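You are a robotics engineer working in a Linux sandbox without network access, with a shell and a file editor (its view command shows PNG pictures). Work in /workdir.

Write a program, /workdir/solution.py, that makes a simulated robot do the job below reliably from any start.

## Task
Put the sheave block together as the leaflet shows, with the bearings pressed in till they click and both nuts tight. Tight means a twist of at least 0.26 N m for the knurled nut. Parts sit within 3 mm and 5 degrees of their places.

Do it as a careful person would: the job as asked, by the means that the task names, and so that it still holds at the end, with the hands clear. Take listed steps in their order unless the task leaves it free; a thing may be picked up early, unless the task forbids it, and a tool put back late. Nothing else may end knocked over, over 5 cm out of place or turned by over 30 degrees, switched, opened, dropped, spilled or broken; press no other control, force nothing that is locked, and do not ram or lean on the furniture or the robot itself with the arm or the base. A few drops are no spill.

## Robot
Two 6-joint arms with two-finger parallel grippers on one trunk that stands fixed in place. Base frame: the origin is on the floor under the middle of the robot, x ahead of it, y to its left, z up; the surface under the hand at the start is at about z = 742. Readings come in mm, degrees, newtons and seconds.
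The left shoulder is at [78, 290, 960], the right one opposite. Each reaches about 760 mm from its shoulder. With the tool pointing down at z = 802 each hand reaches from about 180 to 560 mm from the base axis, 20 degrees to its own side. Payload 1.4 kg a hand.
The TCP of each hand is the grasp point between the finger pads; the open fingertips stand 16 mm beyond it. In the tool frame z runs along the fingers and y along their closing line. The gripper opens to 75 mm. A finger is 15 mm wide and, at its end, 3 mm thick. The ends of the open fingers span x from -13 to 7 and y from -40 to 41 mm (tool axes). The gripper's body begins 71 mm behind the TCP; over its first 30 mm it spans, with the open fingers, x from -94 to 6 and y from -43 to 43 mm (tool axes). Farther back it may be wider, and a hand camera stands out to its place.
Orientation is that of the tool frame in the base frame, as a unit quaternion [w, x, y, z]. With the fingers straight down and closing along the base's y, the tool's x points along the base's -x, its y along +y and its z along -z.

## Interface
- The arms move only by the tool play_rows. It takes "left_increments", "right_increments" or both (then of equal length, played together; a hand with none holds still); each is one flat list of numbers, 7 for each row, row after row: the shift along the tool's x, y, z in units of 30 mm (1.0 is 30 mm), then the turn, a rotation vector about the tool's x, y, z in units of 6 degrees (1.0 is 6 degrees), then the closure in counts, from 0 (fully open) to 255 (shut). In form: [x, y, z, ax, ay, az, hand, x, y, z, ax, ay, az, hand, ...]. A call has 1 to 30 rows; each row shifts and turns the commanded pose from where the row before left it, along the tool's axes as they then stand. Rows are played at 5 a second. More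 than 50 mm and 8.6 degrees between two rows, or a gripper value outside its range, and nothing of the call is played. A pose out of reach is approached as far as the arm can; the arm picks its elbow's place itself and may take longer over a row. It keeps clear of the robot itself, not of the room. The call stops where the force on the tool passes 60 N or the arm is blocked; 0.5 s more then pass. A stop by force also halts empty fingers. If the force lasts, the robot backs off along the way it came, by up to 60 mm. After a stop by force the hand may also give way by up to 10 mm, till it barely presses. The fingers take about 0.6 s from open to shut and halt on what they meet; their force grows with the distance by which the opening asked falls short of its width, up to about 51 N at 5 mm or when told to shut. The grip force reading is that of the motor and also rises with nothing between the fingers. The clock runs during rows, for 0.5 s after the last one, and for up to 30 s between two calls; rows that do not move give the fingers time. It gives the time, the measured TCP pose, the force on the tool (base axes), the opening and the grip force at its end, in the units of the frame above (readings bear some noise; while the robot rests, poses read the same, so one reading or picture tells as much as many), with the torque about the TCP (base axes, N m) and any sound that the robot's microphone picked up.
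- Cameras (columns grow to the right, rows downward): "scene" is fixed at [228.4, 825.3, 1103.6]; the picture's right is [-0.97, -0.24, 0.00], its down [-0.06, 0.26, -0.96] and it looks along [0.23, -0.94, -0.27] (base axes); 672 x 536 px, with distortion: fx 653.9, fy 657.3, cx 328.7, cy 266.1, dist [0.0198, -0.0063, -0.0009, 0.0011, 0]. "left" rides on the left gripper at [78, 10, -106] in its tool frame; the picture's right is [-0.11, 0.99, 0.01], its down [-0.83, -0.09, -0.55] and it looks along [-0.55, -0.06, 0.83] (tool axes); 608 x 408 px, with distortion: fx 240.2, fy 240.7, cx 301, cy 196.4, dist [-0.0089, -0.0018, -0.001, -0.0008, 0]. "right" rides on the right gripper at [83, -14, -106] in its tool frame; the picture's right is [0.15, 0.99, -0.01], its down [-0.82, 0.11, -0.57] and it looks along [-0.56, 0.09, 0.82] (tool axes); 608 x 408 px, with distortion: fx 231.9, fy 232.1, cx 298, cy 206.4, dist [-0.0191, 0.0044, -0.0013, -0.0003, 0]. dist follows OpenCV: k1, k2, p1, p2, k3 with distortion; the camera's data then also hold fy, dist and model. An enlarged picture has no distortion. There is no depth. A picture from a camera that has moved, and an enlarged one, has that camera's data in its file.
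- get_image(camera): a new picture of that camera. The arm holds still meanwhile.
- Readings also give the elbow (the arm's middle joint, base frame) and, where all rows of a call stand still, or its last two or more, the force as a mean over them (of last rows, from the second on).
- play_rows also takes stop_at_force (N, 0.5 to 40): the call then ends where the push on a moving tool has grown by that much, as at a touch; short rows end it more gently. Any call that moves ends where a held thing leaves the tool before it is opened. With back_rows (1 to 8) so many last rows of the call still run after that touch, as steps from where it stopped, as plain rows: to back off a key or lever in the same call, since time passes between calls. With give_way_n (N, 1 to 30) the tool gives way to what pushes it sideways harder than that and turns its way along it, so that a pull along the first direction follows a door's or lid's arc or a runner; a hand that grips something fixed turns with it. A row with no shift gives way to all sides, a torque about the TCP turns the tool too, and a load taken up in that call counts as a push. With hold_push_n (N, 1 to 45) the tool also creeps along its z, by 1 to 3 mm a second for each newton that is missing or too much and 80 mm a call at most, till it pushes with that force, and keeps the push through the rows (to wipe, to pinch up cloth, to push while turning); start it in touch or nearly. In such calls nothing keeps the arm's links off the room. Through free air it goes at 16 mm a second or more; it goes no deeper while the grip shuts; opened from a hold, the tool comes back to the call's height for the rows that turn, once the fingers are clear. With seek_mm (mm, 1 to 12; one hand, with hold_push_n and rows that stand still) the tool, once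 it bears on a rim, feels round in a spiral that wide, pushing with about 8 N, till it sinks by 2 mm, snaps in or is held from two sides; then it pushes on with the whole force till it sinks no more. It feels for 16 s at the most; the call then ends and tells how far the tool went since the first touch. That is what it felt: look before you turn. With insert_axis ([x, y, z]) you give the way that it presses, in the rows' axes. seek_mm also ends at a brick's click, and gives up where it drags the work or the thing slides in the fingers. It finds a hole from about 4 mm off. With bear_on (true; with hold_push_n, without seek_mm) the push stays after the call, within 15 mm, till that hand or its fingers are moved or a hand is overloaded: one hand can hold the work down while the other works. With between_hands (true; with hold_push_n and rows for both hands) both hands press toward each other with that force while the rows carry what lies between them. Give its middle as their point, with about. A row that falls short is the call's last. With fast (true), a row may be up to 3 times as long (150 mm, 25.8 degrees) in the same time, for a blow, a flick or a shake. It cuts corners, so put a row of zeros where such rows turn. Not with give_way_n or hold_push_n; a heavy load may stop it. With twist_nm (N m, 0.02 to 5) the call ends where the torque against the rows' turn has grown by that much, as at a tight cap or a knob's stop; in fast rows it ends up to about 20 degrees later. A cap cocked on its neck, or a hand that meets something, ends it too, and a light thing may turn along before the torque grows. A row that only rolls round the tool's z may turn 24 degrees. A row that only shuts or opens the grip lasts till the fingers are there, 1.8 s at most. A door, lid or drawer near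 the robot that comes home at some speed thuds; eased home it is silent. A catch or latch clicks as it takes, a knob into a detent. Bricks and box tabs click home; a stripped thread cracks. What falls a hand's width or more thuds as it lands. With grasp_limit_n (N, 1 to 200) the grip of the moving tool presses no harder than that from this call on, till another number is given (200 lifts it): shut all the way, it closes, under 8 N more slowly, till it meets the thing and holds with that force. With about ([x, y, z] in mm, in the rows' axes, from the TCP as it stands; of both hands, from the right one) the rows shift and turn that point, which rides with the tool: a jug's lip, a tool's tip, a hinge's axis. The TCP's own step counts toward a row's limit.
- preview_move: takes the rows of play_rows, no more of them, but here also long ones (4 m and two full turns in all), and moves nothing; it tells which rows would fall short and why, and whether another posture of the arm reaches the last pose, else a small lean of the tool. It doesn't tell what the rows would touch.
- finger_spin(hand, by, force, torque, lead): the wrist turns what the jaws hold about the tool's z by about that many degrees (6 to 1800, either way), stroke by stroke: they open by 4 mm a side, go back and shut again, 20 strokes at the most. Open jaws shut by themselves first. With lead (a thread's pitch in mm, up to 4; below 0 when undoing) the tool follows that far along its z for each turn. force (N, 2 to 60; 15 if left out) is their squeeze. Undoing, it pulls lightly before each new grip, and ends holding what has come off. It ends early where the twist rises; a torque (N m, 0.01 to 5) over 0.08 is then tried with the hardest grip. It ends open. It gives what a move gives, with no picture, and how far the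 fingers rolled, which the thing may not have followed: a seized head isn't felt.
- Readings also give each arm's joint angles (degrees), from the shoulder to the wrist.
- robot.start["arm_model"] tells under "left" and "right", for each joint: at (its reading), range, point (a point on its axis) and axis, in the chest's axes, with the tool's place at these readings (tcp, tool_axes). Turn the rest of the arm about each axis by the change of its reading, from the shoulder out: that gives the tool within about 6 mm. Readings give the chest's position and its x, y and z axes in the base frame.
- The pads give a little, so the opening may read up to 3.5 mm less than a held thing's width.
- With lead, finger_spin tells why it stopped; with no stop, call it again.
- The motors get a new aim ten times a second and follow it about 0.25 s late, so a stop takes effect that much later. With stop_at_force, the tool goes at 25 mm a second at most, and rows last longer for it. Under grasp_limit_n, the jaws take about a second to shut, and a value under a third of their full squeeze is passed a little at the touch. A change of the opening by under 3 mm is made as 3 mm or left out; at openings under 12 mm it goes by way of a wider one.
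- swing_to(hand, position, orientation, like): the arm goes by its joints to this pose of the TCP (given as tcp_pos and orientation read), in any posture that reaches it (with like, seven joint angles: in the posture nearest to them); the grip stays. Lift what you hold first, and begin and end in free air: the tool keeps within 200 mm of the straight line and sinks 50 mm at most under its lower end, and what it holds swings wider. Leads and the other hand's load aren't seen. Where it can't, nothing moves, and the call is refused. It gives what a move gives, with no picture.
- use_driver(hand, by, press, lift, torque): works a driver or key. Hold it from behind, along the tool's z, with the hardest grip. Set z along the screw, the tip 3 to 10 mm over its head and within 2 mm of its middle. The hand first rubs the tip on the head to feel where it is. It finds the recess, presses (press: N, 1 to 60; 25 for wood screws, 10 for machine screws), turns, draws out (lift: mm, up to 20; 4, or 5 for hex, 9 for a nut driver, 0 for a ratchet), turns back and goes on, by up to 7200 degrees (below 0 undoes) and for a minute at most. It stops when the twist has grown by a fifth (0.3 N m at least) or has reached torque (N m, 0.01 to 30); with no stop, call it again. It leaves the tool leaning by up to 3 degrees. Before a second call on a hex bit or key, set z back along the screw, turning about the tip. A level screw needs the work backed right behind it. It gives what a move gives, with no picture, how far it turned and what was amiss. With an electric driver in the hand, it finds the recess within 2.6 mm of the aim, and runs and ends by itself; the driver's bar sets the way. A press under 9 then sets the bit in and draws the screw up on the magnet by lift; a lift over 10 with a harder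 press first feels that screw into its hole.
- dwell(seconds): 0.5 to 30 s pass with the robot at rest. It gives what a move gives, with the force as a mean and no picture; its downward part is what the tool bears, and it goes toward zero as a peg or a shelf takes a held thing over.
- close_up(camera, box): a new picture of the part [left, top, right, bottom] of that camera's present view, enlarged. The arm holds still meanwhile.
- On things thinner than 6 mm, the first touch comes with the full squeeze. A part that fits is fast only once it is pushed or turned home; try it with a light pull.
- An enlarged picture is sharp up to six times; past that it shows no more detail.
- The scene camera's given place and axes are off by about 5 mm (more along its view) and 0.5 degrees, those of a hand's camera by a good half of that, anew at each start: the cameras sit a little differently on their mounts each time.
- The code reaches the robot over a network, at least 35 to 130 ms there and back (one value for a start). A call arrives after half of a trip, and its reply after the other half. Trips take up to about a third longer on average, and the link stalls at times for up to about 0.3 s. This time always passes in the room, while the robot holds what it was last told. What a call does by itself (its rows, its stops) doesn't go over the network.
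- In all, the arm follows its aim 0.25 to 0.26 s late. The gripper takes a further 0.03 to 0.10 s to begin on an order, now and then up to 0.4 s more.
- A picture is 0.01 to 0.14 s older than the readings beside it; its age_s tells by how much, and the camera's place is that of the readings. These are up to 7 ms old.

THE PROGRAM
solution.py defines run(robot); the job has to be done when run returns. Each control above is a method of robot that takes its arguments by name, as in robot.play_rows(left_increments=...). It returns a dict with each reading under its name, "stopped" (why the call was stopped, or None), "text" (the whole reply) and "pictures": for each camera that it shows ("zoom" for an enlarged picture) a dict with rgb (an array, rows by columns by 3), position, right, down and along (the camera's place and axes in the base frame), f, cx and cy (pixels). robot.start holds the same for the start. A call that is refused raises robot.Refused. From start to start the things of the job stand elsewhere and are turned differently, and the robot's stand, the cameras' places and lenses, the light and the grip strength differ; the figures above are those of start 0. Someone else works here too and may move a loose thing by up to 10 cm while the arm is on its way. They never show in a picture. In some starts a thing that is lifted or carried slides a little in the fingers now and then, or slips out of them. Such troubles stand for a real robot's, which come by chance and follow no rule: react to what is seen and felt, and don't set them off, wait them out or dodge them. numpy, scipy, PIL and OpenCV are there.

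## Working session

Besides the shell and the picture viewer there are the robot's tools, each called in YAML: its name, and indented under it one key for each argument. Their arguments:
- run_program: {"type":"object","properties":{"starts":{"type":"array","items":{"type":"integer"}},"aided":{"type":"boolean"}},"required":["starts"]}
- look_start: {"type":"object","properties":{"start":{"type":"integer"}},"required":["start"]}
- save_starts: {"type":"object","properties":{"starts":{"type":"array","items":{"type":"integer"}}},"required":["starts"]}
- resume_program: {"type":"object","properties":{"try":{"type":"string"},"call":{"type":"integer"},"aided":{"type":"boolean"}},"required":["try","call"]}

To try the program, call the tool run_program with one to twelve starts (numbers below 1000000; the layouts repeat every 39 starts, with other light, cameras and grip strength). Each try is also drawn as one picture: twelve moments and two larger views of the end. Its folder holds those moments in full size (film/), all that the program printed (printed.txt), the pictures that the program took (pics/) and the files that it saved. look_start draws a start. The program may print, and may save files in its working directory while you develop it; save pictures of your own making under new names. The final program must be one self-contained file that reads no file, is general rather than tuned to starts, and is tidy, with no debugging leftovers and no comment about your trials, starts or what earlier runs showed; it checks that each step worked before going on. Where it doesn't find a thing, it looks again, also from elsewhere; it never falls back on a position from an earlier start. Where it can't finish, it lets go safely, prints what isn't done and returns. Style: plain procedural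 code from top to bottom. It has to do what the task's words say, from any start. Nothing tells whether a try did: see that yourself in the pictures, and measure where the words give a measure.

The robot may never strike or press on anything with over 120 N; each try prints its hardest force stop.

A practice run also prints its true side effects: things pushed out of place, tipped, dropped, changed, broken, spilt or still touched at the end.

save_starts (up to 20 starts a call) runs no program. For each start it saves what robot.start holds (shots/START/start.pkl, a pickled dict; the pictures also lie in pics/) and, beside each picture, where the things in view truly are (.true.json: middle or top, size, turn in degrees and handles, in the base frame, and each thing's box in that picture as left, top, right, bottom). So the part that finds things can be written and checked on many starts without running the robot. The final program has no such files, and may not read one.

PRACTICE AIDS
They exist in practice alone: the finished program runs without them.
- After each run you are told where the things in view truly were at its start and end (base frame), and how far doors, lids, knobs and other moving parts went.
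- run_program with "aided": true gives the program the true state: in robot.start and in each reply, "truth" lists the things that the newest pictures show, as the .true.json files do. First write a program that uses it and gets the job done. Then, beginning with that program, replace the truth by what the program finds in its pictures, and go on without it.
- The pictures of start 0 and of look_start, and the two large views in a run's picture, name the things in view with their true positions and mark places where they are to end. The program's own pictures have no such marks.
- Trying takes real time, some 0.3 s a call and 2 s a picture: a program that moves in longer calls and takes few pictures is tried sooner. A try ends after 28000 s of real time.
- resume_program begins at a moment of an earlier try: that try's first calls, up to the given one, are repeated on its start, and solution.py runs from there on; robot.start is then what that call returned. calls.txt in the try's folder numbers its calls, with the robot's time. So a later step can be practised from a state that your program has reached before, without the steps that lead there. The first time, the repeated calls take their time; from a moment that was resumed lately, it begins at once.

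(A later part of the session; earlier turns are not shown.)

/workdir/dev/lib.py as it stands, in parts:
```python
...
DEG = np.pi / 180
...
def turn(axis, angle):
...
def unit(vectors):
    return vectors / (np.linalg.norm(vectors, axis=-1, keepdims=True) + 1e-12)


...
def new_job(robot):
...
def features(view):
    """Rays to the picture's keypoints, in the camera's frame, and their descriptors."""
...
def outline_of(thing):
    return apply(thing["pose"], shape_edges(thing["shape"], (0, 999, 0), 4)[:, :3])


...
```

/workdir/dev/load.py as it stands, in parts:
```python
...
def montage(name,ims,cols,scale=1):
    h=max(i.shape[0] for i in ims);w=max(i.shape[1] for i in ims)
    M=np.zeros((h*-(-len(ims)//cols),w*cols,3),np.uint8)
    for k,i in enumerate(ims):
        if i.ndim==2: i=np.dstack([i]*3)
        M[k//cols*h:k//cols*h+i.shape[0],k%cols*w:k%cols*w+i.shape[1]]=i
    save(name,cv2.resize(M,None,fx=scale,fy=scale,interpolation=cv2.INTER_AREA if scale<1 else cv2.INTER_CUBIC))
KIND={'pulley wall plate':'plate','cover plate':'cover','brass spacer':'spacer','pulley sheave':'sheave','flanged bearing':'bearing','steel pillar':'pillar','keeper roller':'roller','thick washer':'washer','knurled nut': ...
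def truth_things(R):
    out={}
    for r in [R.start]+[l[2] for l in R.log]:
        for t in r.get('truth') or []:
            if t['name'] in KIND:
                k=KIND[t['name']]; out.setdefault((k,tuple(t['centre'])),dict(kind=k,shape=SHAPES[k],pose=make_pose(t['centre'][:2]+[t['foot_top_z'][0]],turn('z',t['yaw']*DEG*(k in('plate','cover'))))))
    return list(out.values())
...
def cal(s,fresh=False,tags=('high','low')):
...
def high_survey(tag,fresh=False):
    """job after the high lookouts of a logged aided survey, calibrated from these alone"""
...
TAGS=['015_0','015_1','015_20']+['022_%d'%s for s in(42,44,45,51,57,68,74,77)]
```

```bash
cd /workdir && cat src/65_fasten.py src/80_steps.py dev/tail_log.py dev/tail_a1.py dev/tail_m1.py dev/tail_m2.py
```

```text
# ---------------------------------------------------------------- pressing and screwing
def press_once(job, bearing):
    """Presses on a bearing's flange with the fingertips, which hold its hub, till it clicks."""
    plan = plan_carry(job, bearing, bearing["pose"])
    if plan["cost"] == np.inf:
        raise Trouble("no hand can press on the bearing")
    arm, corner, snaps = plan["arm"], np.array([FINGER_FRONT - 1, 0, FINGER[0][0]]), job["snaps"]

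    def tips_at(height):
        tool = hand_pose(apply(job["plate"]["pose"] @ seat, height * UP), plan["put"], plan["tilt"])
        return tool @ make_pose(PINCH - corner)

    seat, arm["grip"] = invert(job["plate"]["pose"]) @ bearing["pose"], 20
    travel(job, arm, raised(job, arm, tips_at(0)))
    must_see(job, arm, job["plate"])
    settle_at(job, arm, tips_at(24))
    peck(job, arm, tips_at(12), 8, 2)
    set_grip(job, arm, 0, grasp_limit_n=25)
    rest, tips = arm["aim"], apply(tool_pose(arm), corner)
    frame = turn("z", -arm["q"][0])  #D
    trace("press", arm["name"], plan["tilt"] / DEG, arm["gap"], frame @ (tips - bearing["pose"][:3, 3]))  #D
    step = pushing(arm, tips, 2.0)
    sink = jacobian(arm, arm["q"], tips)[:3] @ step
    try:
        for counts in np.array_split(np.linspace(1, min(18, LONGEST_LEAD / np.linalg.norm(sink)), 16), 4):
            if job["snaps"] == snaps and 9 < arm["gap"] < 17:
                play(job, arm, [rest + count * step for count in counts])
                trace(" ", frame @ (apply(tool_pose(arm), corner) - tips), frame @ job["reply"][arm["name"] + "_ft_force"])  #D
        if job["snaps"] == snaps and 9 < arm["gap"] < 17:
            axis = unit(sink) @ chain(arm, arm["aim"])[0][:3, :3]
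            play(job, arm, [arm["aim"]] * 12, hold_push_n=45, insert_axis=axis.tolist())
            trace(" h", frame @ (apply(tool_pose(arm), corner) - tips), frame @ job["reply"][arm["name"] + "_ft_force"])  #D
    except Trouble as trouble:
        print(f"While pressing a bearing in, {trouble}.")
    swing(job, arm, rest)
    let_go(job, arm, 32)


def press_home(job, bearing, snaps):
    for _ in range(4):
        if job["snaps"] == snaps:
            press_once(job, bearing)
    if job["snaps"] == snaps:
        raise Trouble("the bearing does not click")


def tighten(job, arm, enough):
    """Twists the nut firmly, while bearing down so that the plate stays; tells whether it is tight."""
    set_grip(job, arm, 0, grasp_limit_n=200)
    tool, twist, angle = tool_pose(arm), 0.0, 0.0
    axle, push = make_pose(apply(tool, PINCH)), pushing(arm, apply(tool, PINCH), 9.0)
    play(job, arm, [arm["q"] + share * push for share in (0.3, 0.7, 1)])
    while twist < enough and angle < 18 * DEG:
        angle += min((enough + 0.06 - twist) * 1000 / JOINT_STIFFNESS[5], 2.2 * DEG)
        pose = axle @ make_pose(0, turn("z", -angle)) @ invert(axle) @ tool
        play(job, arm, [joints_for(arm, pose, arm["play"]) + push])
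        twist = job["reply"][arm["name"] + "_moment"][2]
        trace("tight", twist, job["reply"][arm["name"] + "_ft_force"], arm["gap"], hand_angles(tool_pose(arm))[0] / DEG)  #D
    play(job, arm, [arm["q"]] * 3, [0, 0, NUT_OPENING])
    return twist >= enough


def turn_nut(job, arm, poses, squeeze):
    """One stroke with a light grip; tells whether the fingers slipped, as they do on a seated nut."""
    set_grip(job, arm, 0, grasp_limit_n=squeeze)
    slipped = False
    try:
        play(job, arm, lead(arm, poses)[0])
        trace("turn", job["reply"][arm["name"] + "_moment"][2], job["reply"][arm["name"] + "_ft_force"], arm["gap"])  #D
    except Trouble as trouble:
        slipped = "left the tool" in str(trouble)
        if not slipped:
            raise
    play(job, arm, [arm["q"]] * 2, [0, NUT_OPENING])
    return slipped


def turn_back(job, arm, nut, heading, tilt):
    headings = np.r_[np.arange(hand_angles(tool_pose(arm))[0], heading - 4 * DEG, 18 * DEG),
                     heading - 3 * DEG, heading, heading]
    play(job, arm, lead(arm, [grip_pose(nut, nut["pose"], h, tilt) for h in headings])[0], fast=True)
    steady(job, arm)


def screw_down(job, nut, x, seat):
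    """Runs the nut down its axle stroke by stroke, and tightens it once it is seated."""
    height = apply(invert(job["plate"]["pose"]), nut["pose"][:3, 3])[2]
    nut["pose"] = job["plate"]["pose"] @ make_pose((x, 0, seat))
    arm, tilt, headings = plan_stroke(job, nut)
    trace("stroke", arm["name"], tilt / DEG, len(headings))  #D
    nut["pose"], arm["grip"] = job["plate"]["pose"] @ make_pose((x, 0, height)), NUT_OPENING
    travel(job, arm, grip_pose(nut, nut["pose"], headings[0], tilt))
    heights, squeeze, slipped, enough = [], 7, False, NUT_TWIST
    per_turn = 1 + 45 // len(headings)
    for _ in range(11 * per_turn):
        height = height_on_post(job, arm, nut, x, [height])
        heights.append(height)
        trace("height", height, squeeze)  #D
        stalled = len(heights) > per_turn and heights[-1 - per_turn] - height < 0.4
        if (slipped or stalled) and height < seat + 2.5:
            if tighten(job, arm, enough):
                return let_go(job, arm, NUT_OPENING)
            enough = max(enough - 0.02, NUT_TWIST - 0.08)
            turn_back(job, arm, nut, headings[0], tilt)
        if slipped or stalled:
            squeeze = min(squeeze + 3, 22)
        low = shifted(nut["pose"], (-4 if height > seat + 6 else -1) * UP)
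        slipped = turn_nut(job, arm, [grip_pose(nut, low, heading, tilt) for heading in headings], squeeze)
        turn_back(job, arm, nut, headings[0], tilt)
    raise Trouble("the nut does not get tight")


# ---------------------------------------------------------------- the job
def farthest_axle(job, plate_pose):
    return max(min(np.linalg.norm((apply(plate_pose, (x, 0, 0)) - arm["base"])[:2]) for arm in job["arms"])
               for x, _, _ in AXLES + MIDDLE_POST)


def draw_plate_in(job, least_gain):
    """Slides a wall plate that lies at the end of the arms' reach a little nearer, by its middle post."""
    plate = job["plate"]
    points = obstacles(job, plate["pose"][:3, 3], plate)
    size = np.array(plate["shape"]["slabs"][0][:2])

    def room(pose):
        return np.max(abs(apply(invert(pose), points)[:, :2]) - size, axis=1).min(initial=99)

    goal, least = plate["pose"], min(16, room(plate["pose"]))
    for angle in np.arange(-60, 61, 15) * DEG:
        for length in range(5, 50, 5):
            pose = shifted(plate["pose"], turn("z", angle) @ (-length, 0, 0))
            if room(pose) < least or np.linalg.norm(pose[:3, 3] - job["plate home"]) > LONGEST_SLIDE:
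                break
            if farthest_axle(job, pose) < farthest_axle(job, goal):
                goal = pose
    if farthest_axle(job, plate["pose"]) < max(EASY_REACH, farthest_axle(job, goal) + least_gain):
        return
    post = {"kind": "post", "pose": plate["pose"]}
    plan = plan_carry(job, post, plate["pose"])
    if plan["cost"] < np.inf:
        arm, shift = plan["arm"], goal[:3, 3] - plate["pose"][:3, 3]
        trace("drag", arm["name"], plan["tilt"] / DEG, shift)  #D
        arm["grip"] = opening_for(post)
        travel(job, arm, raised(job, arm, grip_pose(post, post["pose"], plan["take"], plan["tilt"])))
        must_see(job, arm, plate)
        settle_at(job, arm, grip_pose(post, plate["pose"], plan["take"], plan["tilt"]))
        set_grip(job, arm, 0, grasp_limit_n=200)
        grip, gone = tool_pose(arm), np.zeros(3)
        for share in np.linspace(1, 1 + 40 / np.linalg.norm(shift), 6):
            if arm["gap"] > 3 and (shift - gone) @ unit(shift) > 6:
                play(job, arm, list(np.linspace(arm["aim"], joints_for(arm, shifted(grip, share * shift)), 6)))
                gone = (apply(tool_pose(arm), PINCH) - apply(grip, PINCH)) * (1, 1, 0)
                trace(" ", gone, job["reply"][arm["name"] + "_ft_force"])  #D
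        plate["pose"] = shifted(plate["pose"], gone)
        let_go(job, arm, opening_for(post))
        must_see(job, arm, plate)


def put_on(job, kind, posts, seat):
    """Puts a part of this kind on one of these posts; gives the plan that it followed."""
    release = seat + RELEASE.get(kind, 1)
    plan = plan_step(job, kind, posts, release)
    if plan["cost"] > 8 and kind != "cover":
        relay = plan_relay(job, plan["thing"], job["plate"]["pose"] @ make_pose((plan["post"][0], 0, release)))
        if relay["cost"] + 3 < plan["cost"]:
            trace("relay", relay["arm"]["name"], relay["cost"], plan["cost"], relay["spot"][:3, 3])  #D
            pick(job, relay)
            put_down(job, relay["arm"], make_pose(relay["spot"][:3, 3], turn("z", relay["put"])))
            plan = plan_step(job, kind, posts, release)
    if plan["cost"] == np.inf:
        raise Trouble(f"no hand can take the {kind} to its post")
    trace("plan", plan["arm"]["name"], plan["cost"], np.array([plan["tilt"], plan["take"], plan["put"]]) / DEG, plan["along"])  #D
    pick(job, plan)
    thread_on(job, plan, release)
    let_go(job, plan["arm"], opening_for(plan["thing"]))
    return plan


def fit_part(job, kind, posts, seat):
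    """Puts a part on one of these posts and gets it home, in several attempts if need be; gives the post."""
    plan, snaps = None, job["snaps"]
    for attempts_left in range(5, -1, -1):
        try:
            if not plan:
                plan = put_on(job, kind, posts, seat)
            if kind == "nut":
                screw_down(job, plan["thing"], plan["post"][0], seat)
            else:
                ease_down(job, plan, seat)
            if kind == "bearing":
                press_home(job, plan["thing"], snaps)
            build_in(job, plan["thing"], plan["post"][0], seat)
            return plan["post"]
        except Trouble as trouble:
            trace("TROUBLE", str(trouble))  #D
            if not attempts_left:
                raise
            print(f"Trying again, as {trouble}.")
            plan = None if plan and plan["thing"].get("lost") else plan
            recover(job)


def free_hands(job):
    """Puts back what a hand holds, and lifts the hands off the work."""
    for arm in job["arms"]:
        if holds(arm):
            put_down(job, arm, arm["source"])
        elif not arm["parked"]:
            if arm["held"]:
                arm["held"]["lost"] = True
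            let_go(job, arm, min(max(arm["gap"] + 10, arm["grip"]), FULL_GAP))


def recover(job):
    free_hands(job)
    for thing in job["things"]:
        if thing.pop("lost", False):
            thing["pose"] = make_pose([*thing["pose"][:2, 3], job["table"]])


def assemble(job):
    while job["todo"]:
        kind, posts, seat = job["todo"][0]
        checkpoint(job, kind)  #D
        if any(step[0] == "pillar" for step in job["todo"]):
            draw_plate_in(job, 8 if kind == "pillar" else 20)
        posts.remove(fit_part(job, kind, posts, seat))
        if not posts:
            del job["todo"][0]




import pickle, time as _time, traceback, base64, zlib
np.set_printoptions(precision=2,suppress=True,linewidth=200)
_SPY=[None]
def _strip(r): return {k:(v if k!='pictures' else {c:{a:b for a,b in p.items() if a!='rgb'} for c,p in v.items()}) for k,v in r.items()}
class Spy:
    def __init__(s,robot):
        s.r=robot; s.start=robot.start; s.Refused=robot.Refused; s.log=[]; s.n=0; s.out=open('dev.txt','w'); _SPY[0]=s; s.cks={}; s.fits=[]; s.t0=_time.time()
    def __getattr__(s,name):
        def f(**kw):
            t=_time.time(); s.n+=1
            r=getattr(s.r,name)(**kw)
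            s.log.append((name,kw,_strip(r),_time.time()-t))
            extra=[(k,v) for k,v in r.items() if not k.startswith(('left_','right_','chest','text','time','truth','pictures')) and 'joints allow' not in k and not k.startswith(('stops so','stopped in')) and v]
            if extra: trace('TEXT',extra)
            return r
        return f
    def dump(s):
        pickle.dump((_strip(s.start),s.log),open('log.pkl','wb')); pickle.dump(s.cks,open('cks.pkl','wb')); pickle.dump(s.fits,open('fits.pkl','wb')); s.out.flush()
def trace(tag,*a):
    s=_SPY[0]
    if len(a)>=5 and isinstance(a[0],dict) and 'arms' in a[0]:
        job,view,thing,pose,share=a[:5]
        s.fits.append(pickle.dumps(dict(tag=tag,n=view['n'],view={k:view[k] for k in('f','centre','camera','tool','gap')},thing=thing,pose=pose,share=share,things=job['things'])))
        a=(thing['kind'],'share %.2f'%share,six_of(invert(thing['pose'])@pose)/np.r_[1,1,1,DEG,DEG,DEG])+a[5:]
    print(s.n,tag,*[round(x,2) if isinstance(x,float) else x for x in a],file=s.out,flush=True)
def checkpoint(job,tag=''):
    s=_SPY[0]
    s.cks[s.n]=pickle.dumps({k:([] if k in('views','stations','links') else _strip(v) if k=='reply' else v) for k,v in job.items() if k not in('robot','maps')})
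    trace('CHECKPOINT',tag,'t=%d real=%d'%(job['reply']['time'],_time.time()-s.t0))
def restore(robot,blob,n):
    job=pickle.loads(zlib.decompress(base64.b64decode(blob))); job["robot"]=robot; robot.n=n; robot.start["n0"]=n
    for t in job['things']:
        if t['kind'] in SHAPES and t['kind']!='plate': t['shape']=SHAPES[t['kind']]
    for t in list(job['things']):
        if 'seat' in t: build_in(job,t,t['seat'][0,3],{24:25,40:41}.get(t['seat'][2,3],t['seat'][2,3]))
    return job
KIND={'pulley wall plate':'plate','cover plate':'cover','brass spacer':'spacer','pulley sheave':'sheave','flanged bearing':'bearing','steel pillar':'pillar','keeper roller':'roller','thick washer':'washer','knurled nut':'nut'}
def truth_things(R):
    out={}
    for r in [R.start]+[l[2] for l in R.log]:
        for t in r.get('truth') or []:
            if t['name'] in KIND:
                k=KIND[t['name']]; out.setdefault((k,tuple(t['centre'])),dict(kind=k,shape=SHAPES[k],pose=make_pose(t['centre'][:2]+[t['foot_top_z'][0]],turn('z',t['yaw']*DEG*(k in('plate','cover'))))))
    return list(out.values())
RESUME=None
def run(robot):
    robot=Spy(robot)
    try: main(robot,restore(robot,*RESUME) if RESUME else None)
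    except Exception as e: print(repr(e)); trace('EXC',traceback.format_exc())
    robot.dump()
LOOKOUTS=[(50,330,1045,-35,18,1),(45,400,1045,20,30,0),(25,250,1040,45,25,0),(15,290,1040,-10,15,1),(0,350,1040,-50,30,0),(-30,310,1040,15,17,1),(-10,230,1050,0,20,0)]
def lookout(arm,b,r,z,h,t):
    b=-arm['side']*b*DEG
    return hand_pose(np.r_[arm['base'][:2]+r*np.array([np.cos(b),np.sin(b)]),z],b-arm['side']*h*DEG,t*DEG)
def aided_survey(robot):
    job=new_job(robot)
    wall=[t for t in robot.start['truth'] if 'wall' in t['name']][0]
    for arm in job['arms']: swing(job,arm,joints_for(arm,lookout(arm,*LOOKOUTS[-1][:5])))
    for arm in job['arms']:
        tips=[]
        for L in LOOKOUTS:
            move(job,arm,lookout(arm,*L[:5]),step=40); link_views(job,take_picture(job,arm))
            if L[5]:
                for x in (0,190,380):
                    for y in (0,110): job['views'].append(dict(take_picture(job,arm,[x,y,x+228,y+153]),station=len(job['stations'])-1))
            else: tips.append(zoom_on(job,arm,apply(tool_pose(arm),[[6,-45,5],[6,45,5]]),8))
        find_fingertips(arm,tips)
        c=np.array(wall['centre']);d=np.linalg.norm(c[:2]-arm['base'][:2]);b=bearing_from(arm,c)
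        if d<680:
            for r,h,t,z in [(min(d-70,500),0,15,870),(min(d-30,490),70,10,870),(min(d-30,490),-70,10,870),(min(d,580),0,32,860),(330,0,15,880)]:
                move(job,arm,hand_pose(np.r_[arm['base'][:2]+r*np.array([np.cos(b),np.sin(b)]),z],b+h*DEG,t*DEG),step=40); link_views(job,take_picture(job,arm))
        arm['parked']=False; park(job,arm)
    calibrate(job)
    T=truth_things(robot)
    job['table']=[t for t in T if t['kind']=='plate'][0]['pose'][2,3]
    for t in T:
        t['truth']=t['pose']; t['rest']=t['pose'][2,3]-job['table']
        vs=views_of(job['views'],t)
        p=search_pose(vs,t,[],grid((18,3),(15,3),(12,3),0,0,0),3)
        t['pose'],t['share'],H=refine_pose(vs,t,[],p,[50,50,5,1e-4,1e-4,.05])
    calibrate(job,part_links(job,[t for t in T if t['share']>.5]))
    for t in T:
        vs=views_of(job['views'],t); t['pose'][2,3]=job['table']+t['rest']
        p=search_pose(vs,t,[],grid((12,2),(12,2),0,0,0,0),2)
        t['pose'],t['share'],H=refine_pose(vs,t,[],p,[50,50,.3,1e-4,1e-4,.05])
        trace('seed',t['kind'],t['pose'][:3,3],t['pose'][:3,3]-t['truth'][:3,3],t['share'])
    job['things']=T; job['plate']=[t for t in T if t['kind']=='plate'][0]
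    job['plate home']=job['plate']['pose'][:3,3].copy()
    for t in T: t['rest']=round(t['rest'])*(t['rest']>3)
    return job

def main(robot,job):
    if job is None: job=aided_survey(robot)
    else:
        for a in job['arms']: steady(job,a)
    assemble(job)
    for a in job['arms']: park(job,a)
def main(robot,job):
    for a in job['arms']: steady(job,a)
    job['todo']=job['todo'][:STEPS_TO_DO]
    assemble(job)
    for a in job['arms']: park(job,a)
STEPS_TO_DO=3
```

```bash
cd /workdir && cat dev/load.py dev/t36.py dev/t23.py dev/sum.py dev/lg.sh dev/show.py dev/mkresume.py; ls; ls tries | tail -40
```

```text
import pickle,glob,cv2,numpy as np,sys
sys.path.insert(0,'/workdir/dev')
from lib import *
np.set_printoptions(precision=2,suppress=True,linewidth=170)
def rgb(p): return cv2.imread(p)[:,:,::-1].copy()
class Replay:
    """plays back a logged run"""
    def __init__(s,run):
        s.start,s.log=pickle.load(open(run+'/log.pkl','rb')); s.n=0
        files=sorted(glob.glob(run+'/pics/*.png'),key=lambda p:(int(p.split('/')[-1].split('_')[0]),p))
        k=0
        for c in sorted(s.start['pictures']): s.start['pictures'][c]['rgb']=rgb(files[k]); k+=1
        s.files={}
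        for i,(n,kw,r,dt) in enumerate(s.log):
            for c in r['pictures']: s.files[i]=files[k]; k+=1
    def get(s,i):
        r=s.log[i][2]
        if i in s.files:
            r=dict(r); r['pictures']={c:dict(p,rgb=rgb(s.files[i])) for c,p in r['pictures'].items()}
        return r
    def __getattr__(s,name):
        def f(**kw):
            assert s.log[s.n][0]==name,(s.n,name,s.log[s.n][0]); s.n+=1
            return s.get(s.n-1)
        return f
def load_views(run):
    """job and all views of a logged run"""
    R=Replay(run); job=new_job(R); V=[]
    arms={a['name']:a for a in job['arms']}
    while R.n<len(R.log):
        n,kw,r,dt=R.log[R.n]
        if n in('get_image','close_up') and kw['camera'] in arms:
            v=take_picture(job,arms[kw['camera']],kw.get('box')); v['n']=R.n; v['wide']=n=='get_image'; V.append(v)
        else:
            R.n+=1
            if 'left_tcp_pos' in r: take_readings(job,r)
    return job,V
def survey(s):
    job,V=load_views('/workdir/runs/008_start%d'%s)
    for v,t in zip(V,pickle.load(open('/workdir/runs/008_start%d/views.pkl'%s,'rb'))): v['tag']=t['tag']
    return job,V
def save(name,im): cv2.imwrite('/workdir/v/'+name+'.png',np.ascontiguousarray(im[:,:,::-1]) if im.ndim==3 else im)
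def montage(name,ims,cols,scale=1):
    h=max(i.shape[0] for i in ims);w=max(i.shape[1] for i in ims)
    M=np.zeros((h*-(-len(ims)//cols),w*cols,3),np.uint8)
    for k,i in enumerate(ims):
        if i.ndim==2: i=np.dstack([i]*3)
        M[k//cols*h:k//cols*h+i.shape[0],k%cols*w:k%cols*w+i.shape[1]]=i
    save(name,cv2.resize(M,None,fx=scale,fy=scale,interpolation=cv2.INTER_AREA if scale<1 else cv2.INTER_CUBIC))
KIND={'pulley wall plate':'plate','cover plate':'cover','brass spacer':'spacer','pulley sheave':'sheave','flanged bearing':'bearing','steel pillar':'pillar','keeper roller':'roller','thick washer':'washer','knurled nut':'nut'}
def truth_things(R):
    out={}
    for r in [R.start]+[l[2] for l in R.log]:
        for t in r.get('truth') or []:
            if t['name'] in KIND:
                k=KIND[t['name']]; out.setdefault((k,tuple(t['centre'])),dict(kind=k,shape=SHAPES[k],pose=make_pose(t['centre'][:2]+[t['foot_top_z'][0]],turn('z',t['yaw']*DEG*(k in('plate','cover'))))))
    return list(out.values())
def overlay(view,thing,pose,others,z=2,crop=None):
    px,n,_=seen_edges(view,thing,pose,others)
    im=cv2.resize(view['rgb'],None,fx=z,fy=z,interpolation=cv2.INTER_CUBIC)
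    if len(px):
        o,c=nearest_edges(view,px,n,1)
        for p,oo,cc in zip(px,o,c): cv2.circle(im,tuple(np.int32(((p+.5)*z-.5)*16)),12,(0,255,0) if cc>.4 and abs(oo)<1.3 else (255,0,255),-1,cv2.LINE_AA,4)
    if crop and len(px):
        c=(px.min(0)+px.max(0))/2*z; im=cv2.getRectSubPix(im,(crop,crop),tuple(map(float,np.round(c))))
    return im
from scipy.optimize import least_squares
def cal(s,fresh=False,tags=('high','low')):
    import os
    job,V=survey(s); fn='/workdir/dev/err%d.pkl'%s; T=truth_things(job['robot'])
    if fresh or not os.path.exists(fn):
        for a in job['arms']:
            if 'find_fingertips' in globals(): find_fingertips(a,[v for v in V if v['tag']=='tips' and v['arm'] is a])
        for v in V:
            if v['tag'] in tags: link_views(job,v)
            if v['tag']=='tile': v['station']=len(job['stations'])-1; job['views'].append(v)
        calibrate(job)
        job['table']=[t for t in T if t['kind']=='plate'][0]['pose'][2,3]
        for t in T:
            t['truth']=t['pose']; t['rest']=t['pose'][2,3]-job['table']
            vs=views_of(job['views'],t)
            p=search_pose(vs,t,[],grid((18,3),(15,3),(12,3),0,0,0),3)
            t['pose'],t['share'],H=refine_pose(vs,t,[],p,[50,50,5,1e-4,1e-4,.05])
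        m,st=calibrate(job,part_links(job,[t for t in T if t['share']>.5]))
        print('miss',np.median(abs(m))/DEG,'stray',st.std(0)/np.r_[1,1,1,DEG,DEG,DEG])
        for t in T:
            vs=views_of(job['views'],t)
            p=search_pose(vs,t,[],grid((6,2),(6,2),(6,2),0,0,0),2)
            t['pose'],t['share'],H=refine_pose(vs,t,[],p,[50,50,5,1e-4,1e-4,.05])
        pickle.dump(([a['errors'] for a in job['arms']],T,job['table']),open(fn,'wb'))
    E,job['things'],job['table']=pickle.load(open(fn,'rb'))
    for t in job['things']: t['shape']=SHAPES[t['kind']]
    for a,e in zip(job['arms'],E): a['errors']=e
    for v in V: place_view(v)
    return job,V
def track(run,name='left'):
    """list of (call, kw, reply, aims, q) for one arm"""
    R=Replay(run); job=new_job(R); arm=job['arms'][name=='right']; pose=None; out=[]
    for i,(n,kw,r,dt) in enumerate(R.log):
        aims=[]
        if n=='swing_to' and kw['hand']==name:
            w,x,y,z=kw['orientation']; pose=make_pose(kw['position'],Rotation.from_quat([x,y,z,w]).as_matrix()); aims=[solve_joints(arm,pose)]
        elif n=='play_rows' and name+'_increments' in kw:
            for row in np.reshape(kw[name+'_increments'],(-1,7)):
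                pose=pose@small_pose(np.r_[row[:3]*30,row[3:6]*6*DEG]); aims.append(solve_joints(arm,pose))
        elif n=='dwell' and out: aims=out[-1][3][-1:]
        if len(aims): out.append((i+1,kw,r,np.array(aims),read_joints(arm,r)))
    return arm,out
def fits(run,n0=0):
    R=Replay(run); out=[]
    for b in pickle.load(open(run+'/fits.pkl','rb')):
        f=pickle.loads(b); v=f['view']; v['rgb']=rgb(R.files[f['n']-1-n0]); free=np.ones(v['rgb'].shape[:2],np.uint8)
        for c in hand_hulls(v['gap']): cv2.fillConvexPoly(free,cv2.convexHull(np.round(project(v,apply(v['tool'],c))).astype(np.int32)),0)
        m=3+2*int(v['f']*.004); v['free']=cv2.erode(free,np.ones((m,m),np.uint8))
        for t in f['things']+[f['thing']]:
            if t['kind'] in SHAPES and t['kind']!='plate': t['shape']=SHAPES[t['kind']]
        out.append(f)
    return out
def high_survey(tag,fresh=False):
    """job after the high lookouts of a logged aided survey, calibrated from these alone"""
    import os
    run=glob.glob('/workdir/runs/'+tag.replace('_','_start'))[0]
    R=Replay(run); job=new_job(R); arms={a['name']:a for a in job['arms']}; tips={'left':[],'right':[]}; wide=[]; job['low']=[]
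    last=min(pickle.load(open(run+'/cks.pkl','rb')) or [len(R.log)]); R.log=R.log[:last]
    while R.n<last:
        n,kw,r,dt=R.log[R.n]
        if n in('get_image','close_up'):
            v=take_picture(job,arms[kw['camera']],kw.get('box'))
            if n=='get_image': (wide if v['tool'][2,3]>960 else job['low']).append(v)
            elif kw['box'][2]-kw['box'][0]==228: job['views'].append(dict(v,station=len(wide)-1))
            else: tips[kw['camera']].append(v)
        else:
            R.n+=1; take_readings(job,r)
    fn='/workdir/dev/hs_%s.pkl'%tag
    if fresh or not os.path.exists(fn):
        for a in job['arms']: find_fingertips(a,tips[a['name']])
        for v in wide: place_view(v); link_views(job,v)
        calibrate(job)
        pickle.dump(([{k:a[k] for k in('errors','prior','blur')} for a in job['arms']],job['links']),open(fn,'wb'))
    A,job['links']=pickle.load(open(fn,'rb')); job['stations']=wide
    for a,b in zip(job['arms'],A): a.update(b)
    for k,v in enumerate(wide): v['station']=k
    for v in wide+job['views']+job['low']: place_view(v)
    job['truth']=truth_things(R)
    return job
TAGS=['015_0','015_1','015_20']+['022_%d'%s for s in(42,44,45,51,57,68,74,77)]
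from load import *
import time
rec=[]
for tag in TAGS:
    job=high_survey(tag); t0=time.time(); T=job['truth']
    st=sorted({v['station'] for v in job['views']})
    tv=[top_view([v for v in job['views'] if v['station']==s],757,1.0) for s in st]
    tv2=[top_view([v for v in job['views'] if v['station']==s],757,2.0) for s in st]; t1=time.time()
    out=[]
    for kind in SHAPES:
        slab='slabs' in SHAPES[kind]
        G=guess_places(job,tv2 if slab else tv,kind,742+np.arange(-20,21,8 if slab else 4)+{'washer':16,'cover':12}.get(kind,0),4 if slab else 10); s=''
        for g in G:
            vs=views_of(job['views'],g)
            g['pose'],g['share'],_=refine_pose(vs,g,[],g['pose'],[5,5,5,1e-4,1e-4,.05],(5,3,2,1.5,1,1))
            d=[(np.linalg.norm((g['pose']-t['pose'])[:2,3]),t['kind'],(g['pose']-t['pose'])[2,3]) for t in T]; d=min(d)
            ok=d[0]<16 and d[1]==kind; s+='X' if ok else d[1][0] if d[0]<16 else '.'
            rec.append((tag,kind,ok,d[1] if d[0]<16 else '',g['score'],g['share'],colour_of(vs,g),g['pose'][:3,3],len(vs),d[2]))
        out.append(kind[:3]+':'+s)
    print(tag,' '.join(out),'%.0f %.0f'%(t1-t0,time.time()-t1),flush=True)
pickle.dump(rec,open('/workdir/dev/rec.pkl','wb'))
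from load import *
import json,time
for s in range(39):
    class R: start=pickle.load(open('/workdir/shots/%d/start.pkl'%s,'rb')); log=[]
    tr=[]
    for f in glob.glob('/workdir/shots/%d/**/*.true.json'%s,recursive=True):
        j=json.load(open(f)); tr+=j if isinstance(j,list) else [x for v in j.values() if isinstance(v,list) for x in v]
    R.start['truth']=tr
    job=new_job(R); T=job['things']=truth_things(R); job['clutter']=np.zeros((0,3))
    plate=[t for t in T if t['kind']=='plate'][0]; job['table']=plate['pose'][2,3]; out=[];t0=time.time()
    for kind,posts,z in STEPS:
        posts=list(posts)
        while posts:
            c=[(plan_carry(job,t,plate['pose']@make_pose([p[0],0,z])),t,p) for t in T if t['kind']==kind and 'seat' not in t for p in posts]
            if not c: out.append('?'); break
            pl,t,p=min(c,key=lambda x:x[0]['cost']); posts.remove(p); t['seat']=1; t['pose']=plate['pose']@make_pose([p[0],0,z])
            out.append(kind[:2]+('XX' if pl['cost']>99 else pl['arm']['name'][0].upper()+'%d'%round(pl['tilt']/DEG))+('(%.0f,%d)'%(pl['cost'],pl['along']) if kind=='cover' and pl['cost']<99 else ''))
    print(s,' '.join(out))
import sys,glob,re
for d in sorted(glob.glob('/workdir/runs/%s_start*'%sys.argv[1]),key=lambda d:int(d.split('start')[-1])):
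    out=[];pk=0;t='';lo=[]
    for l in open(d+'/dev.txt'):
        w=l.split()
        if len(w)<2: continue
        if w[1]=='CHECKPOINT': out.append('| %s@%s'%(w[2][:3],w[0])); t=' '.join(w[3:])
        elif w[1]=='plan': out.append(w[2][0].upper()+re.search(r'\[\s*(\d+)',l).group(1))
        elif w[1]=='peck': out[-1]+='.'
        elif w[1] in('relay','drag','press'): out.append(w[1])
        elif w[1]=='h': out[-1]+='+'
        elif w[1]=='stroke': out.append('s'+w[4])
        elif w[1]=='turn': out[-1]+=','
        elif w[1]=='tight': out[-1]+='t'
        elif w[1]=='TROUBLE': out.append('<<%s %s>>'%(w[0],' '.join(w[2:])[:110]))
        elif w[1]=='TEXT' and 'heard' in l: out.append(re.search(r"'heard', '([^']*)",l).group(1))
        elif w[1]=='EXC': out.append('EXC')
        last=l
    print(d.split('/')[-1],' '.join(out),t,last[:150].strip() if 'EXC' in out else '')
#!/bin/bash
# lg.sh 022_42 from to
awk -v a=$2 -v b=$3 '$1+0>=a && $1+0<=b' /workdir/runs/${1/_/_start}/dev.txt | sed -E 's/ +/ /g; s/\[ /[/g; s/ \]/]/g; s/share //; s/([0-9]\.[0-9])[0-9]/\1/g' | cut -c1-130
from load import *
import sys
ims=[]
for a in sys.argv[1:]:
    r,ns=a.split(':'); ns=list(map(int,ns.split(','))); run=glob.glob('runs/'+r.replace('_','_start'))[0]
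    ck=pickle.load(open(run+'/log.pkl','rb')); n0=ck[0].get('n0',0)
    for f in fits(run,n0):
        if f['n'] in ns: ims.append(overlay(f['view'],f['thing'],f['pose'],f['things'],1))
montage('a',ims,2)
import pickle,sys,zlib,base64
run,n='runs/'+sys.argv[1].replace('_','_start'),int(sys.argv[2])
b=pickle.load(open(run+'/cks.pkl','rb'))[n]
open('dev/tail_resume.py','w').write('RESUME=(%r,%d)\n'%(base64.b64encode(zlib.compress(b)),n))
__pycache__
build.sh
dev
pics
runs
shots
solution.py
src
start0
tools.py
vls: cannot access 'tries': No such file or directory
```

View /workdir/start0/pics/000_scene.png

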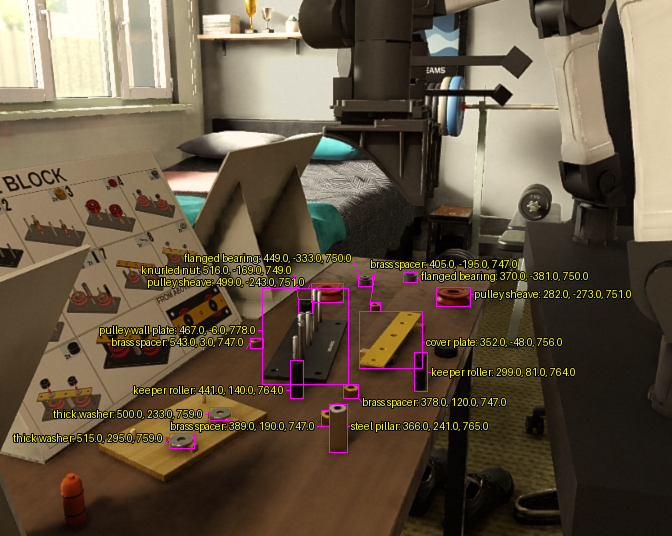

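```bash
cd /workdir && cat >> dev/load.py <<'E'
def layout(s):
    """all truth entries of a saved start"""
    import json
    tr={}
    for f in glob.glob('/workdir/shots/%d/**/*.true.json'%s,recursive=True):
        j=json.load(open(f))
        for t in (j if isinstance(j,list) else [x for v in j.values() if isinstance(v,list) for x in v]): tr[(t['name'],tuple(t['centre']))]=t
    return list(tr.values())
def layout_job(s):
    class R: start=pickle.load(open('/workdir/shots/%d/start.pkl'%s,'rb')); log=[]
    R.start['truth']=layout(s); job=new_job(R); T=job['things']=truth_things(R)
    job['plate']=[t for t in T if t['kind']=='plate'][0]; job['table']=job['plate']['pose'][2,3]; job['plate home']=job['plate']['pose'][:3,3].copy()
    for t in T: t['rest']=round(t['pose'][2,3]-job['table'])
    return job
E
cat > dev/t40.py <<'E'
from load import *
import collections
ims=[];names=collections.Counter()
for s in range(39):
    im=np.full((170,380,3),255,np.uint8)
    P=lambda x,y:(int((950-y)/5*16),int((900-x)/5*16))
    for t in layout(s):
        names[t['name']]+=1
        c=np.array(t['centre'][:2]); sz=t['size']; Rz=turn('z',t['yaw']*DEG)[:2,:2]
        pts=np.array([P(*(c+Rz@(a*sz[0]/2,b*sz[1]/2))) for a,b in((1,1),(1,-1),(-1,-1),(-1,1))])
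        col=(200,0,0) if t['name'] in KIND else (0,0,255) if sz[2]>100 else (0,160,0)
        cv2.polylines(im,[pts],True,col,1,cv2.LINE_AA,4)
    for y in(300,-300): cv2.circle(im,P(60,y),40,(0,0,0),-1,8,4); cv2.circle(im,P(60,y),16*90,(170,170,170),1,8,4)
    cv2.putText(im,str(s),(5,160),0,.5,(0,0,0)); im[-1]=0; im[:,-1]=0
    ims.append(im)
montage('a',ims,5); print(names); print([t for t in layout(0) if t['size'][2]>100][0])
E
python3 dev/t40.py
```

```text
Counter({'brass spacer': 156, 'pulley sheave': 78, 'keeper roller': 78, 'thick washer': 78, 'flanged bearing': 78, 'pulley wall plate': 39, 'cover plate': 39, 'steel pillar': 39, 'knurled nut': 39})Traceback (most recent call last):
  File "/workdir/dev/t40.py", line 16, in <module>
    montage('a',ims,5); print(names); print([t for t in layout(0) if t['size'][2]>100][0])
                                            ~~~~~~~~~~~~~~~~~~~~~~~~~~~~~~~~~~~~~~~~~~^^^
IndexError: list index out of range
```

View /workdir/v/a.png

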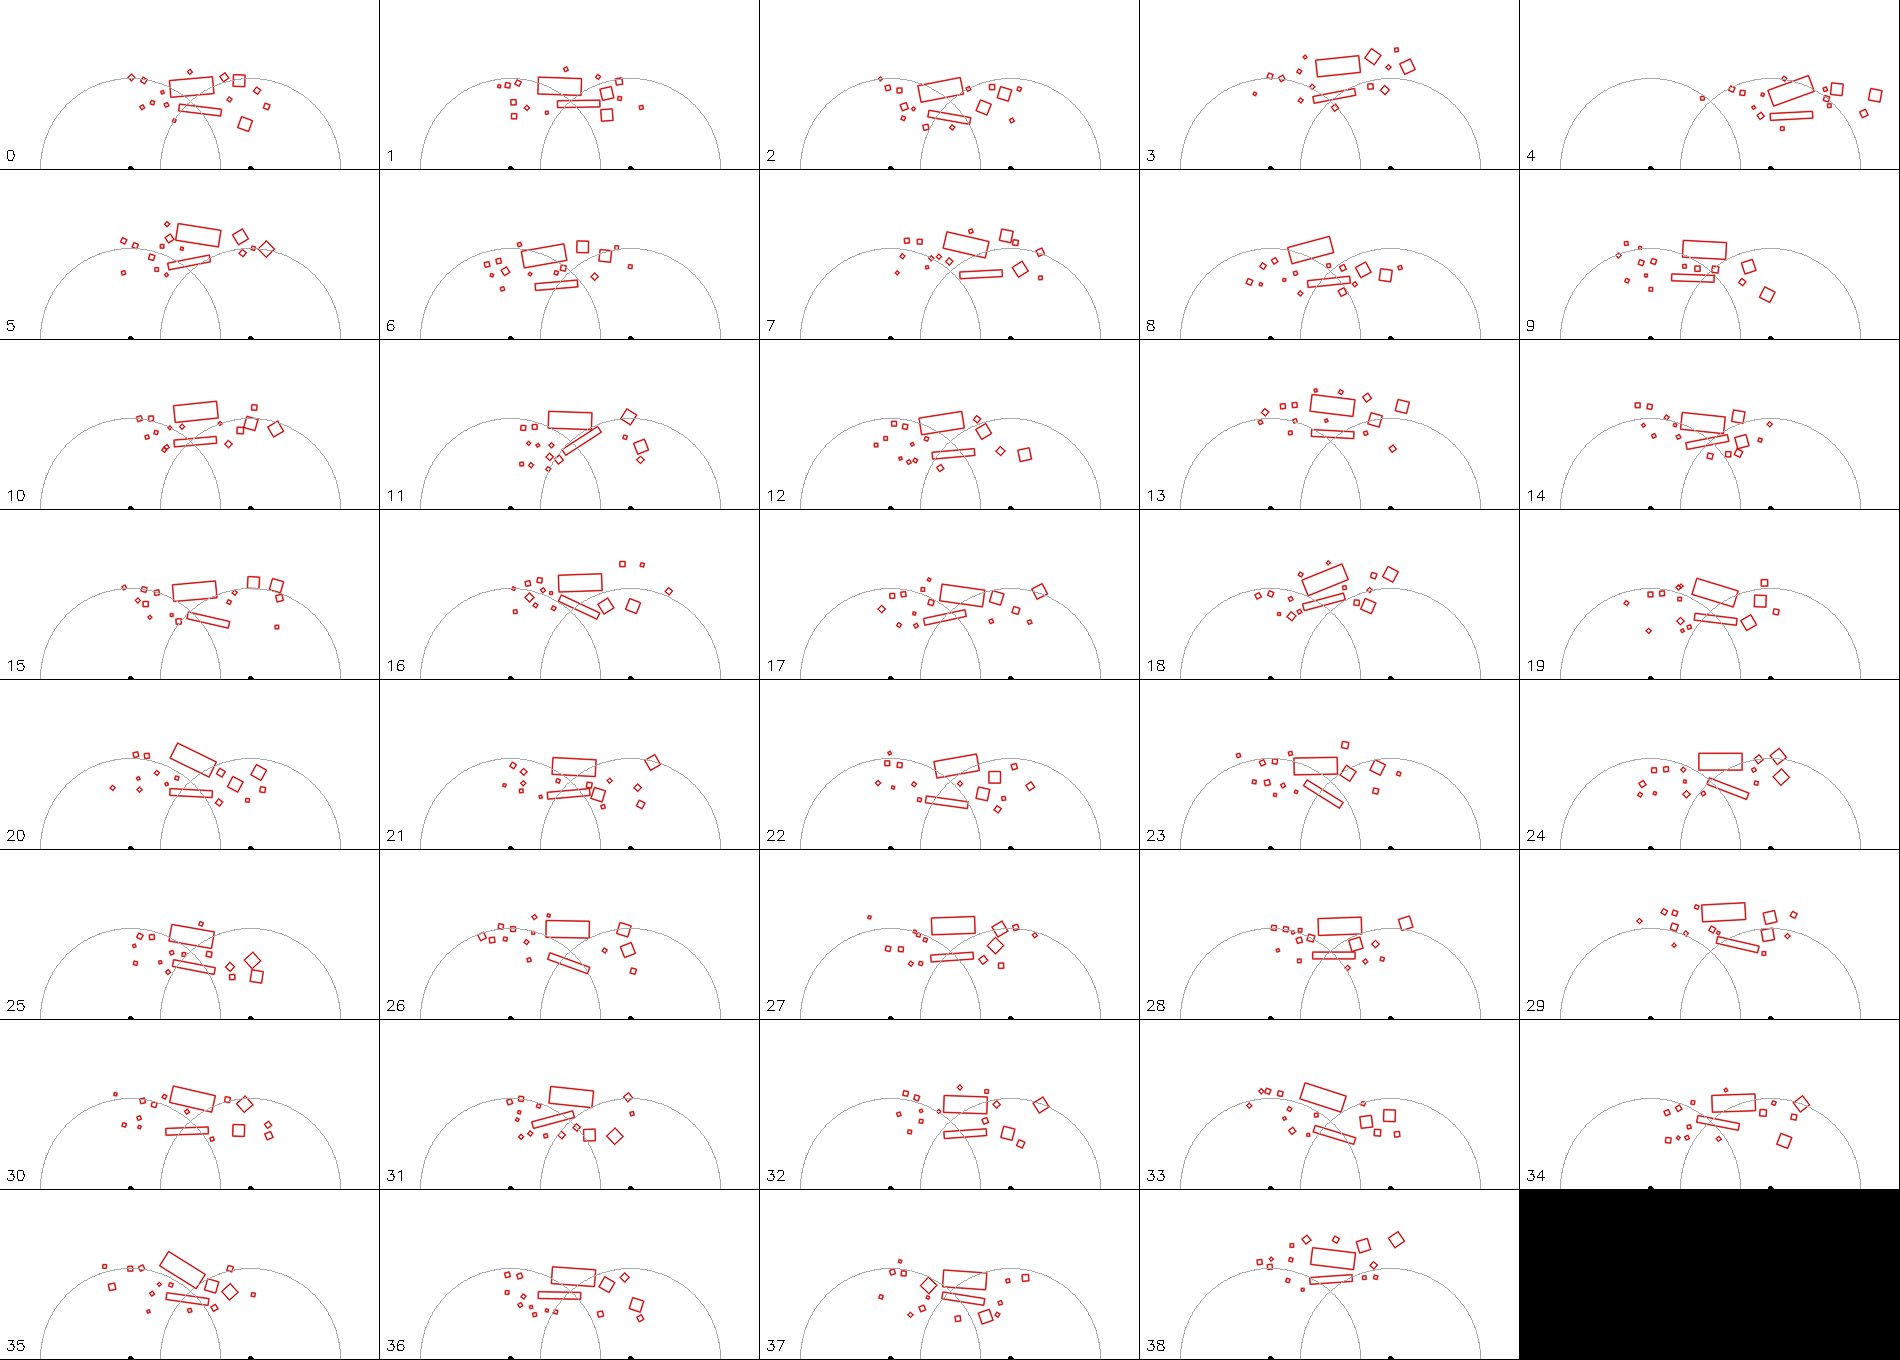

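```bash
cd /workdir && cat > dev/t41.py <<'E'
from load import *
from scipy.spatial import cKDTree
def cloud(job):
    V=job['stations']; out=[]
    for a,b in combinations(V,2):
        ea,eb=a['camera'][:3,3],b['camera'][:3,3]
        if np.linalg.norm(ea-eb)<50: continue
        (ra,wa),(rb,wb)=features(a),features(b)
        ra=unit(ra)@a['camera'][:3,:3].T; rb=unit(rb)@b['camera'][:3,:3].T
        n=unit(np.cross(unit(eb-ea),ra)); L=wa@wb.T
        best=L.argmax(1); rows=np.arange(len(L)); ok=(L.argmax(0)[best]==rows)&(L[rows,best]>.9)&(abs(np.sum(n*rb[best],1))<.003)
        A,B=ra[ok],rb[best[ok]]; c=np.cross(A,B); s2=np.sum(c*c,1)
        ta=np.sum(np.cross(eb-ea,B)*c,1)/s2
        P=ea+A*ta[:,None]; out.append(P[(s2>.1**2)&(ta>60)])
    return np.vstack(out)
ims=[]
for tag in TAGS+['008_4','008_3','008_29','008_10']:
    if tag[:3]=='008':
        job,V=cal(int(tag[4:])); job['stations']=[v for v in V if v['tag']=='high']; job['truth']=job['things']
    else: job=high_survey(tag)
    P=cloud(job); P=P[(P[:,2]>742+40)&(P[:,2]<1100)]
    cnt=cKDTree(P).query_ball_point(P,25,return_length=True)
    im=np.full((250,500,3),255,np.uint8); px=lambda x,y:(int((1000-y)/4),int((1000-x)/4))
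    for t in job['truth']:
        for p in outline_of(t): cv2.circle(im,px(*p[:2]),0,(200,0,0))
    for p,c in zip(P,cnt):
        h=np.clip((p[2]-742)/265,0,1); cv2.circle(im,px(*p[:2]),1,(0,int(200*(1-h)),int(255*h)) if c>=4 else (255,160,0),-1)
    cv2.putText(im,tag+' %d'%len(P),(5,240),0,.5,(0,0,0)); im[-1]=0; im[:,-1]=0; ims.append(im)
montage('a',ims,3)
E
python3 dev/t41.py
```

```text
(no output)
```

View /workdir/v/a.png

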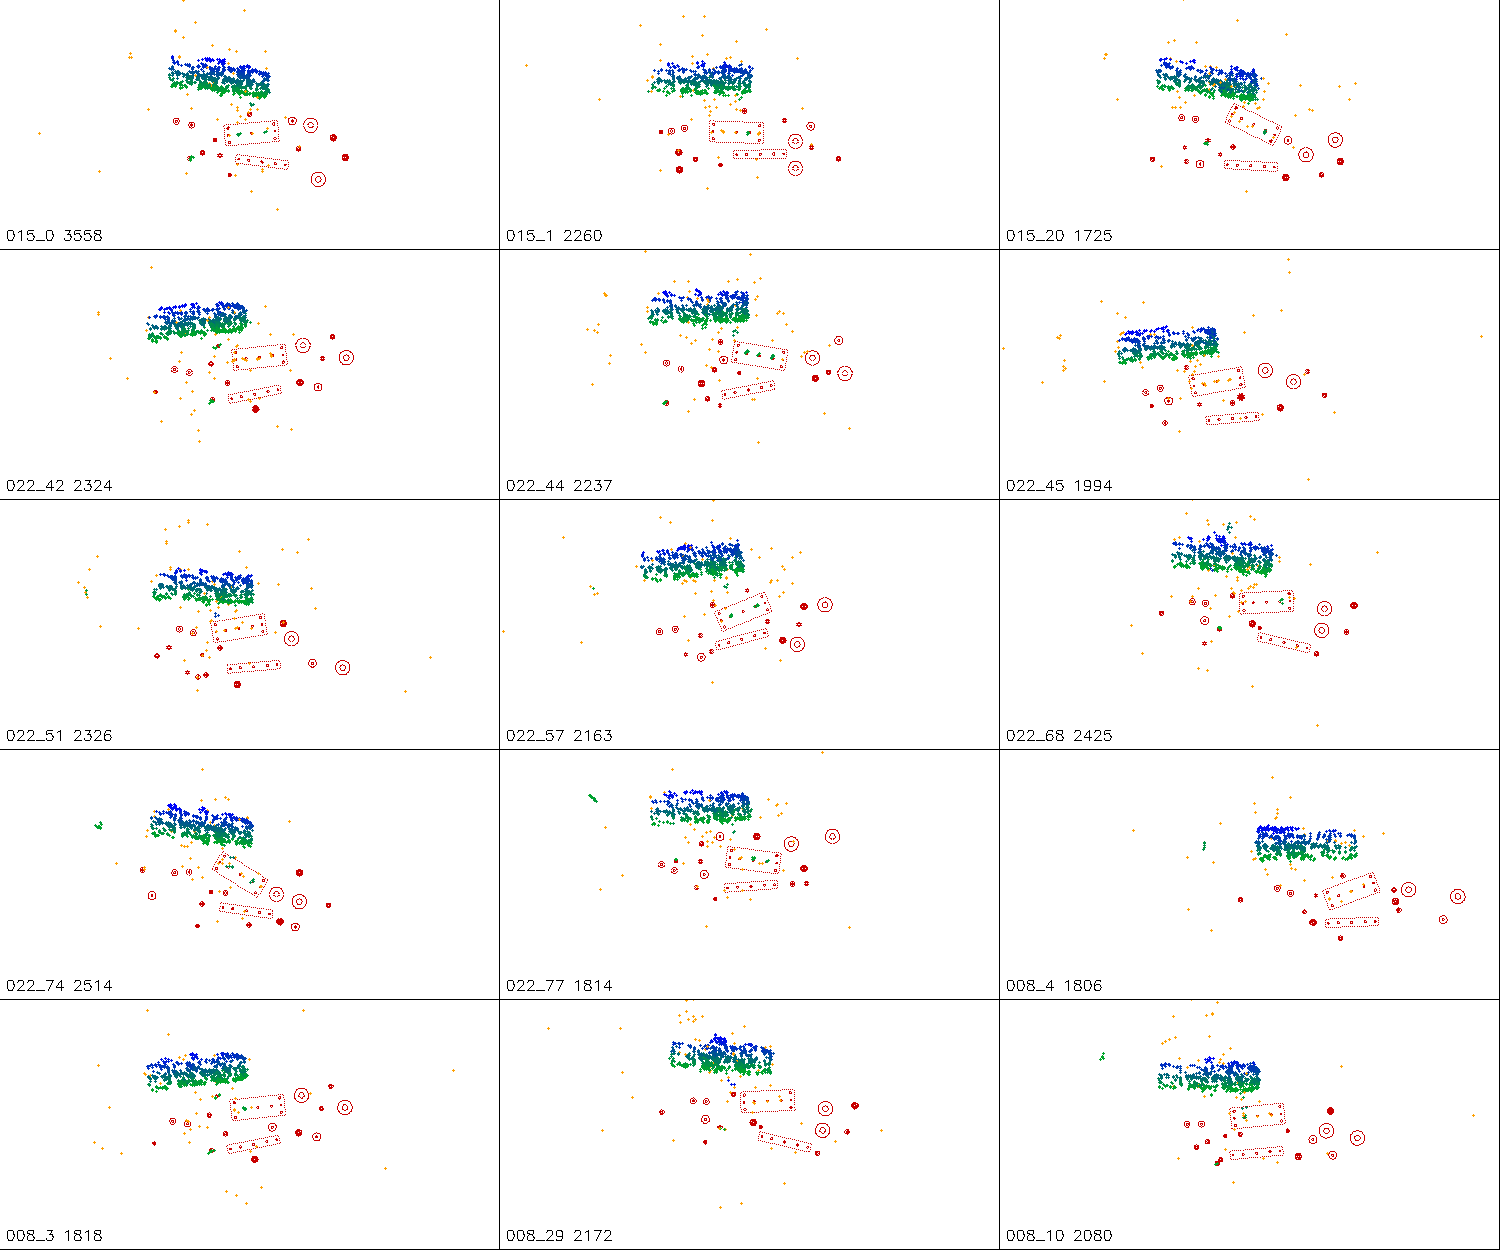

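```bash
cd /workdir && cat > dev/t42.py <<'E'
from load import *
ims=[]
for tag in ['015_0','022_45','022_77']:
    job=high_survey(tag); S=job['stations']
    ims+=[S[k]['rgb'] for k in (5,10,12)]
job,V=cal(4); S=[v for v in V if v['tag']=='high']; print(len(S))
ims+=[S[k]['rgb'] for k in (3,5,12)]
montage('a',ims,3,.85)
E
python3 dev/t42.py
```

```text
14
```

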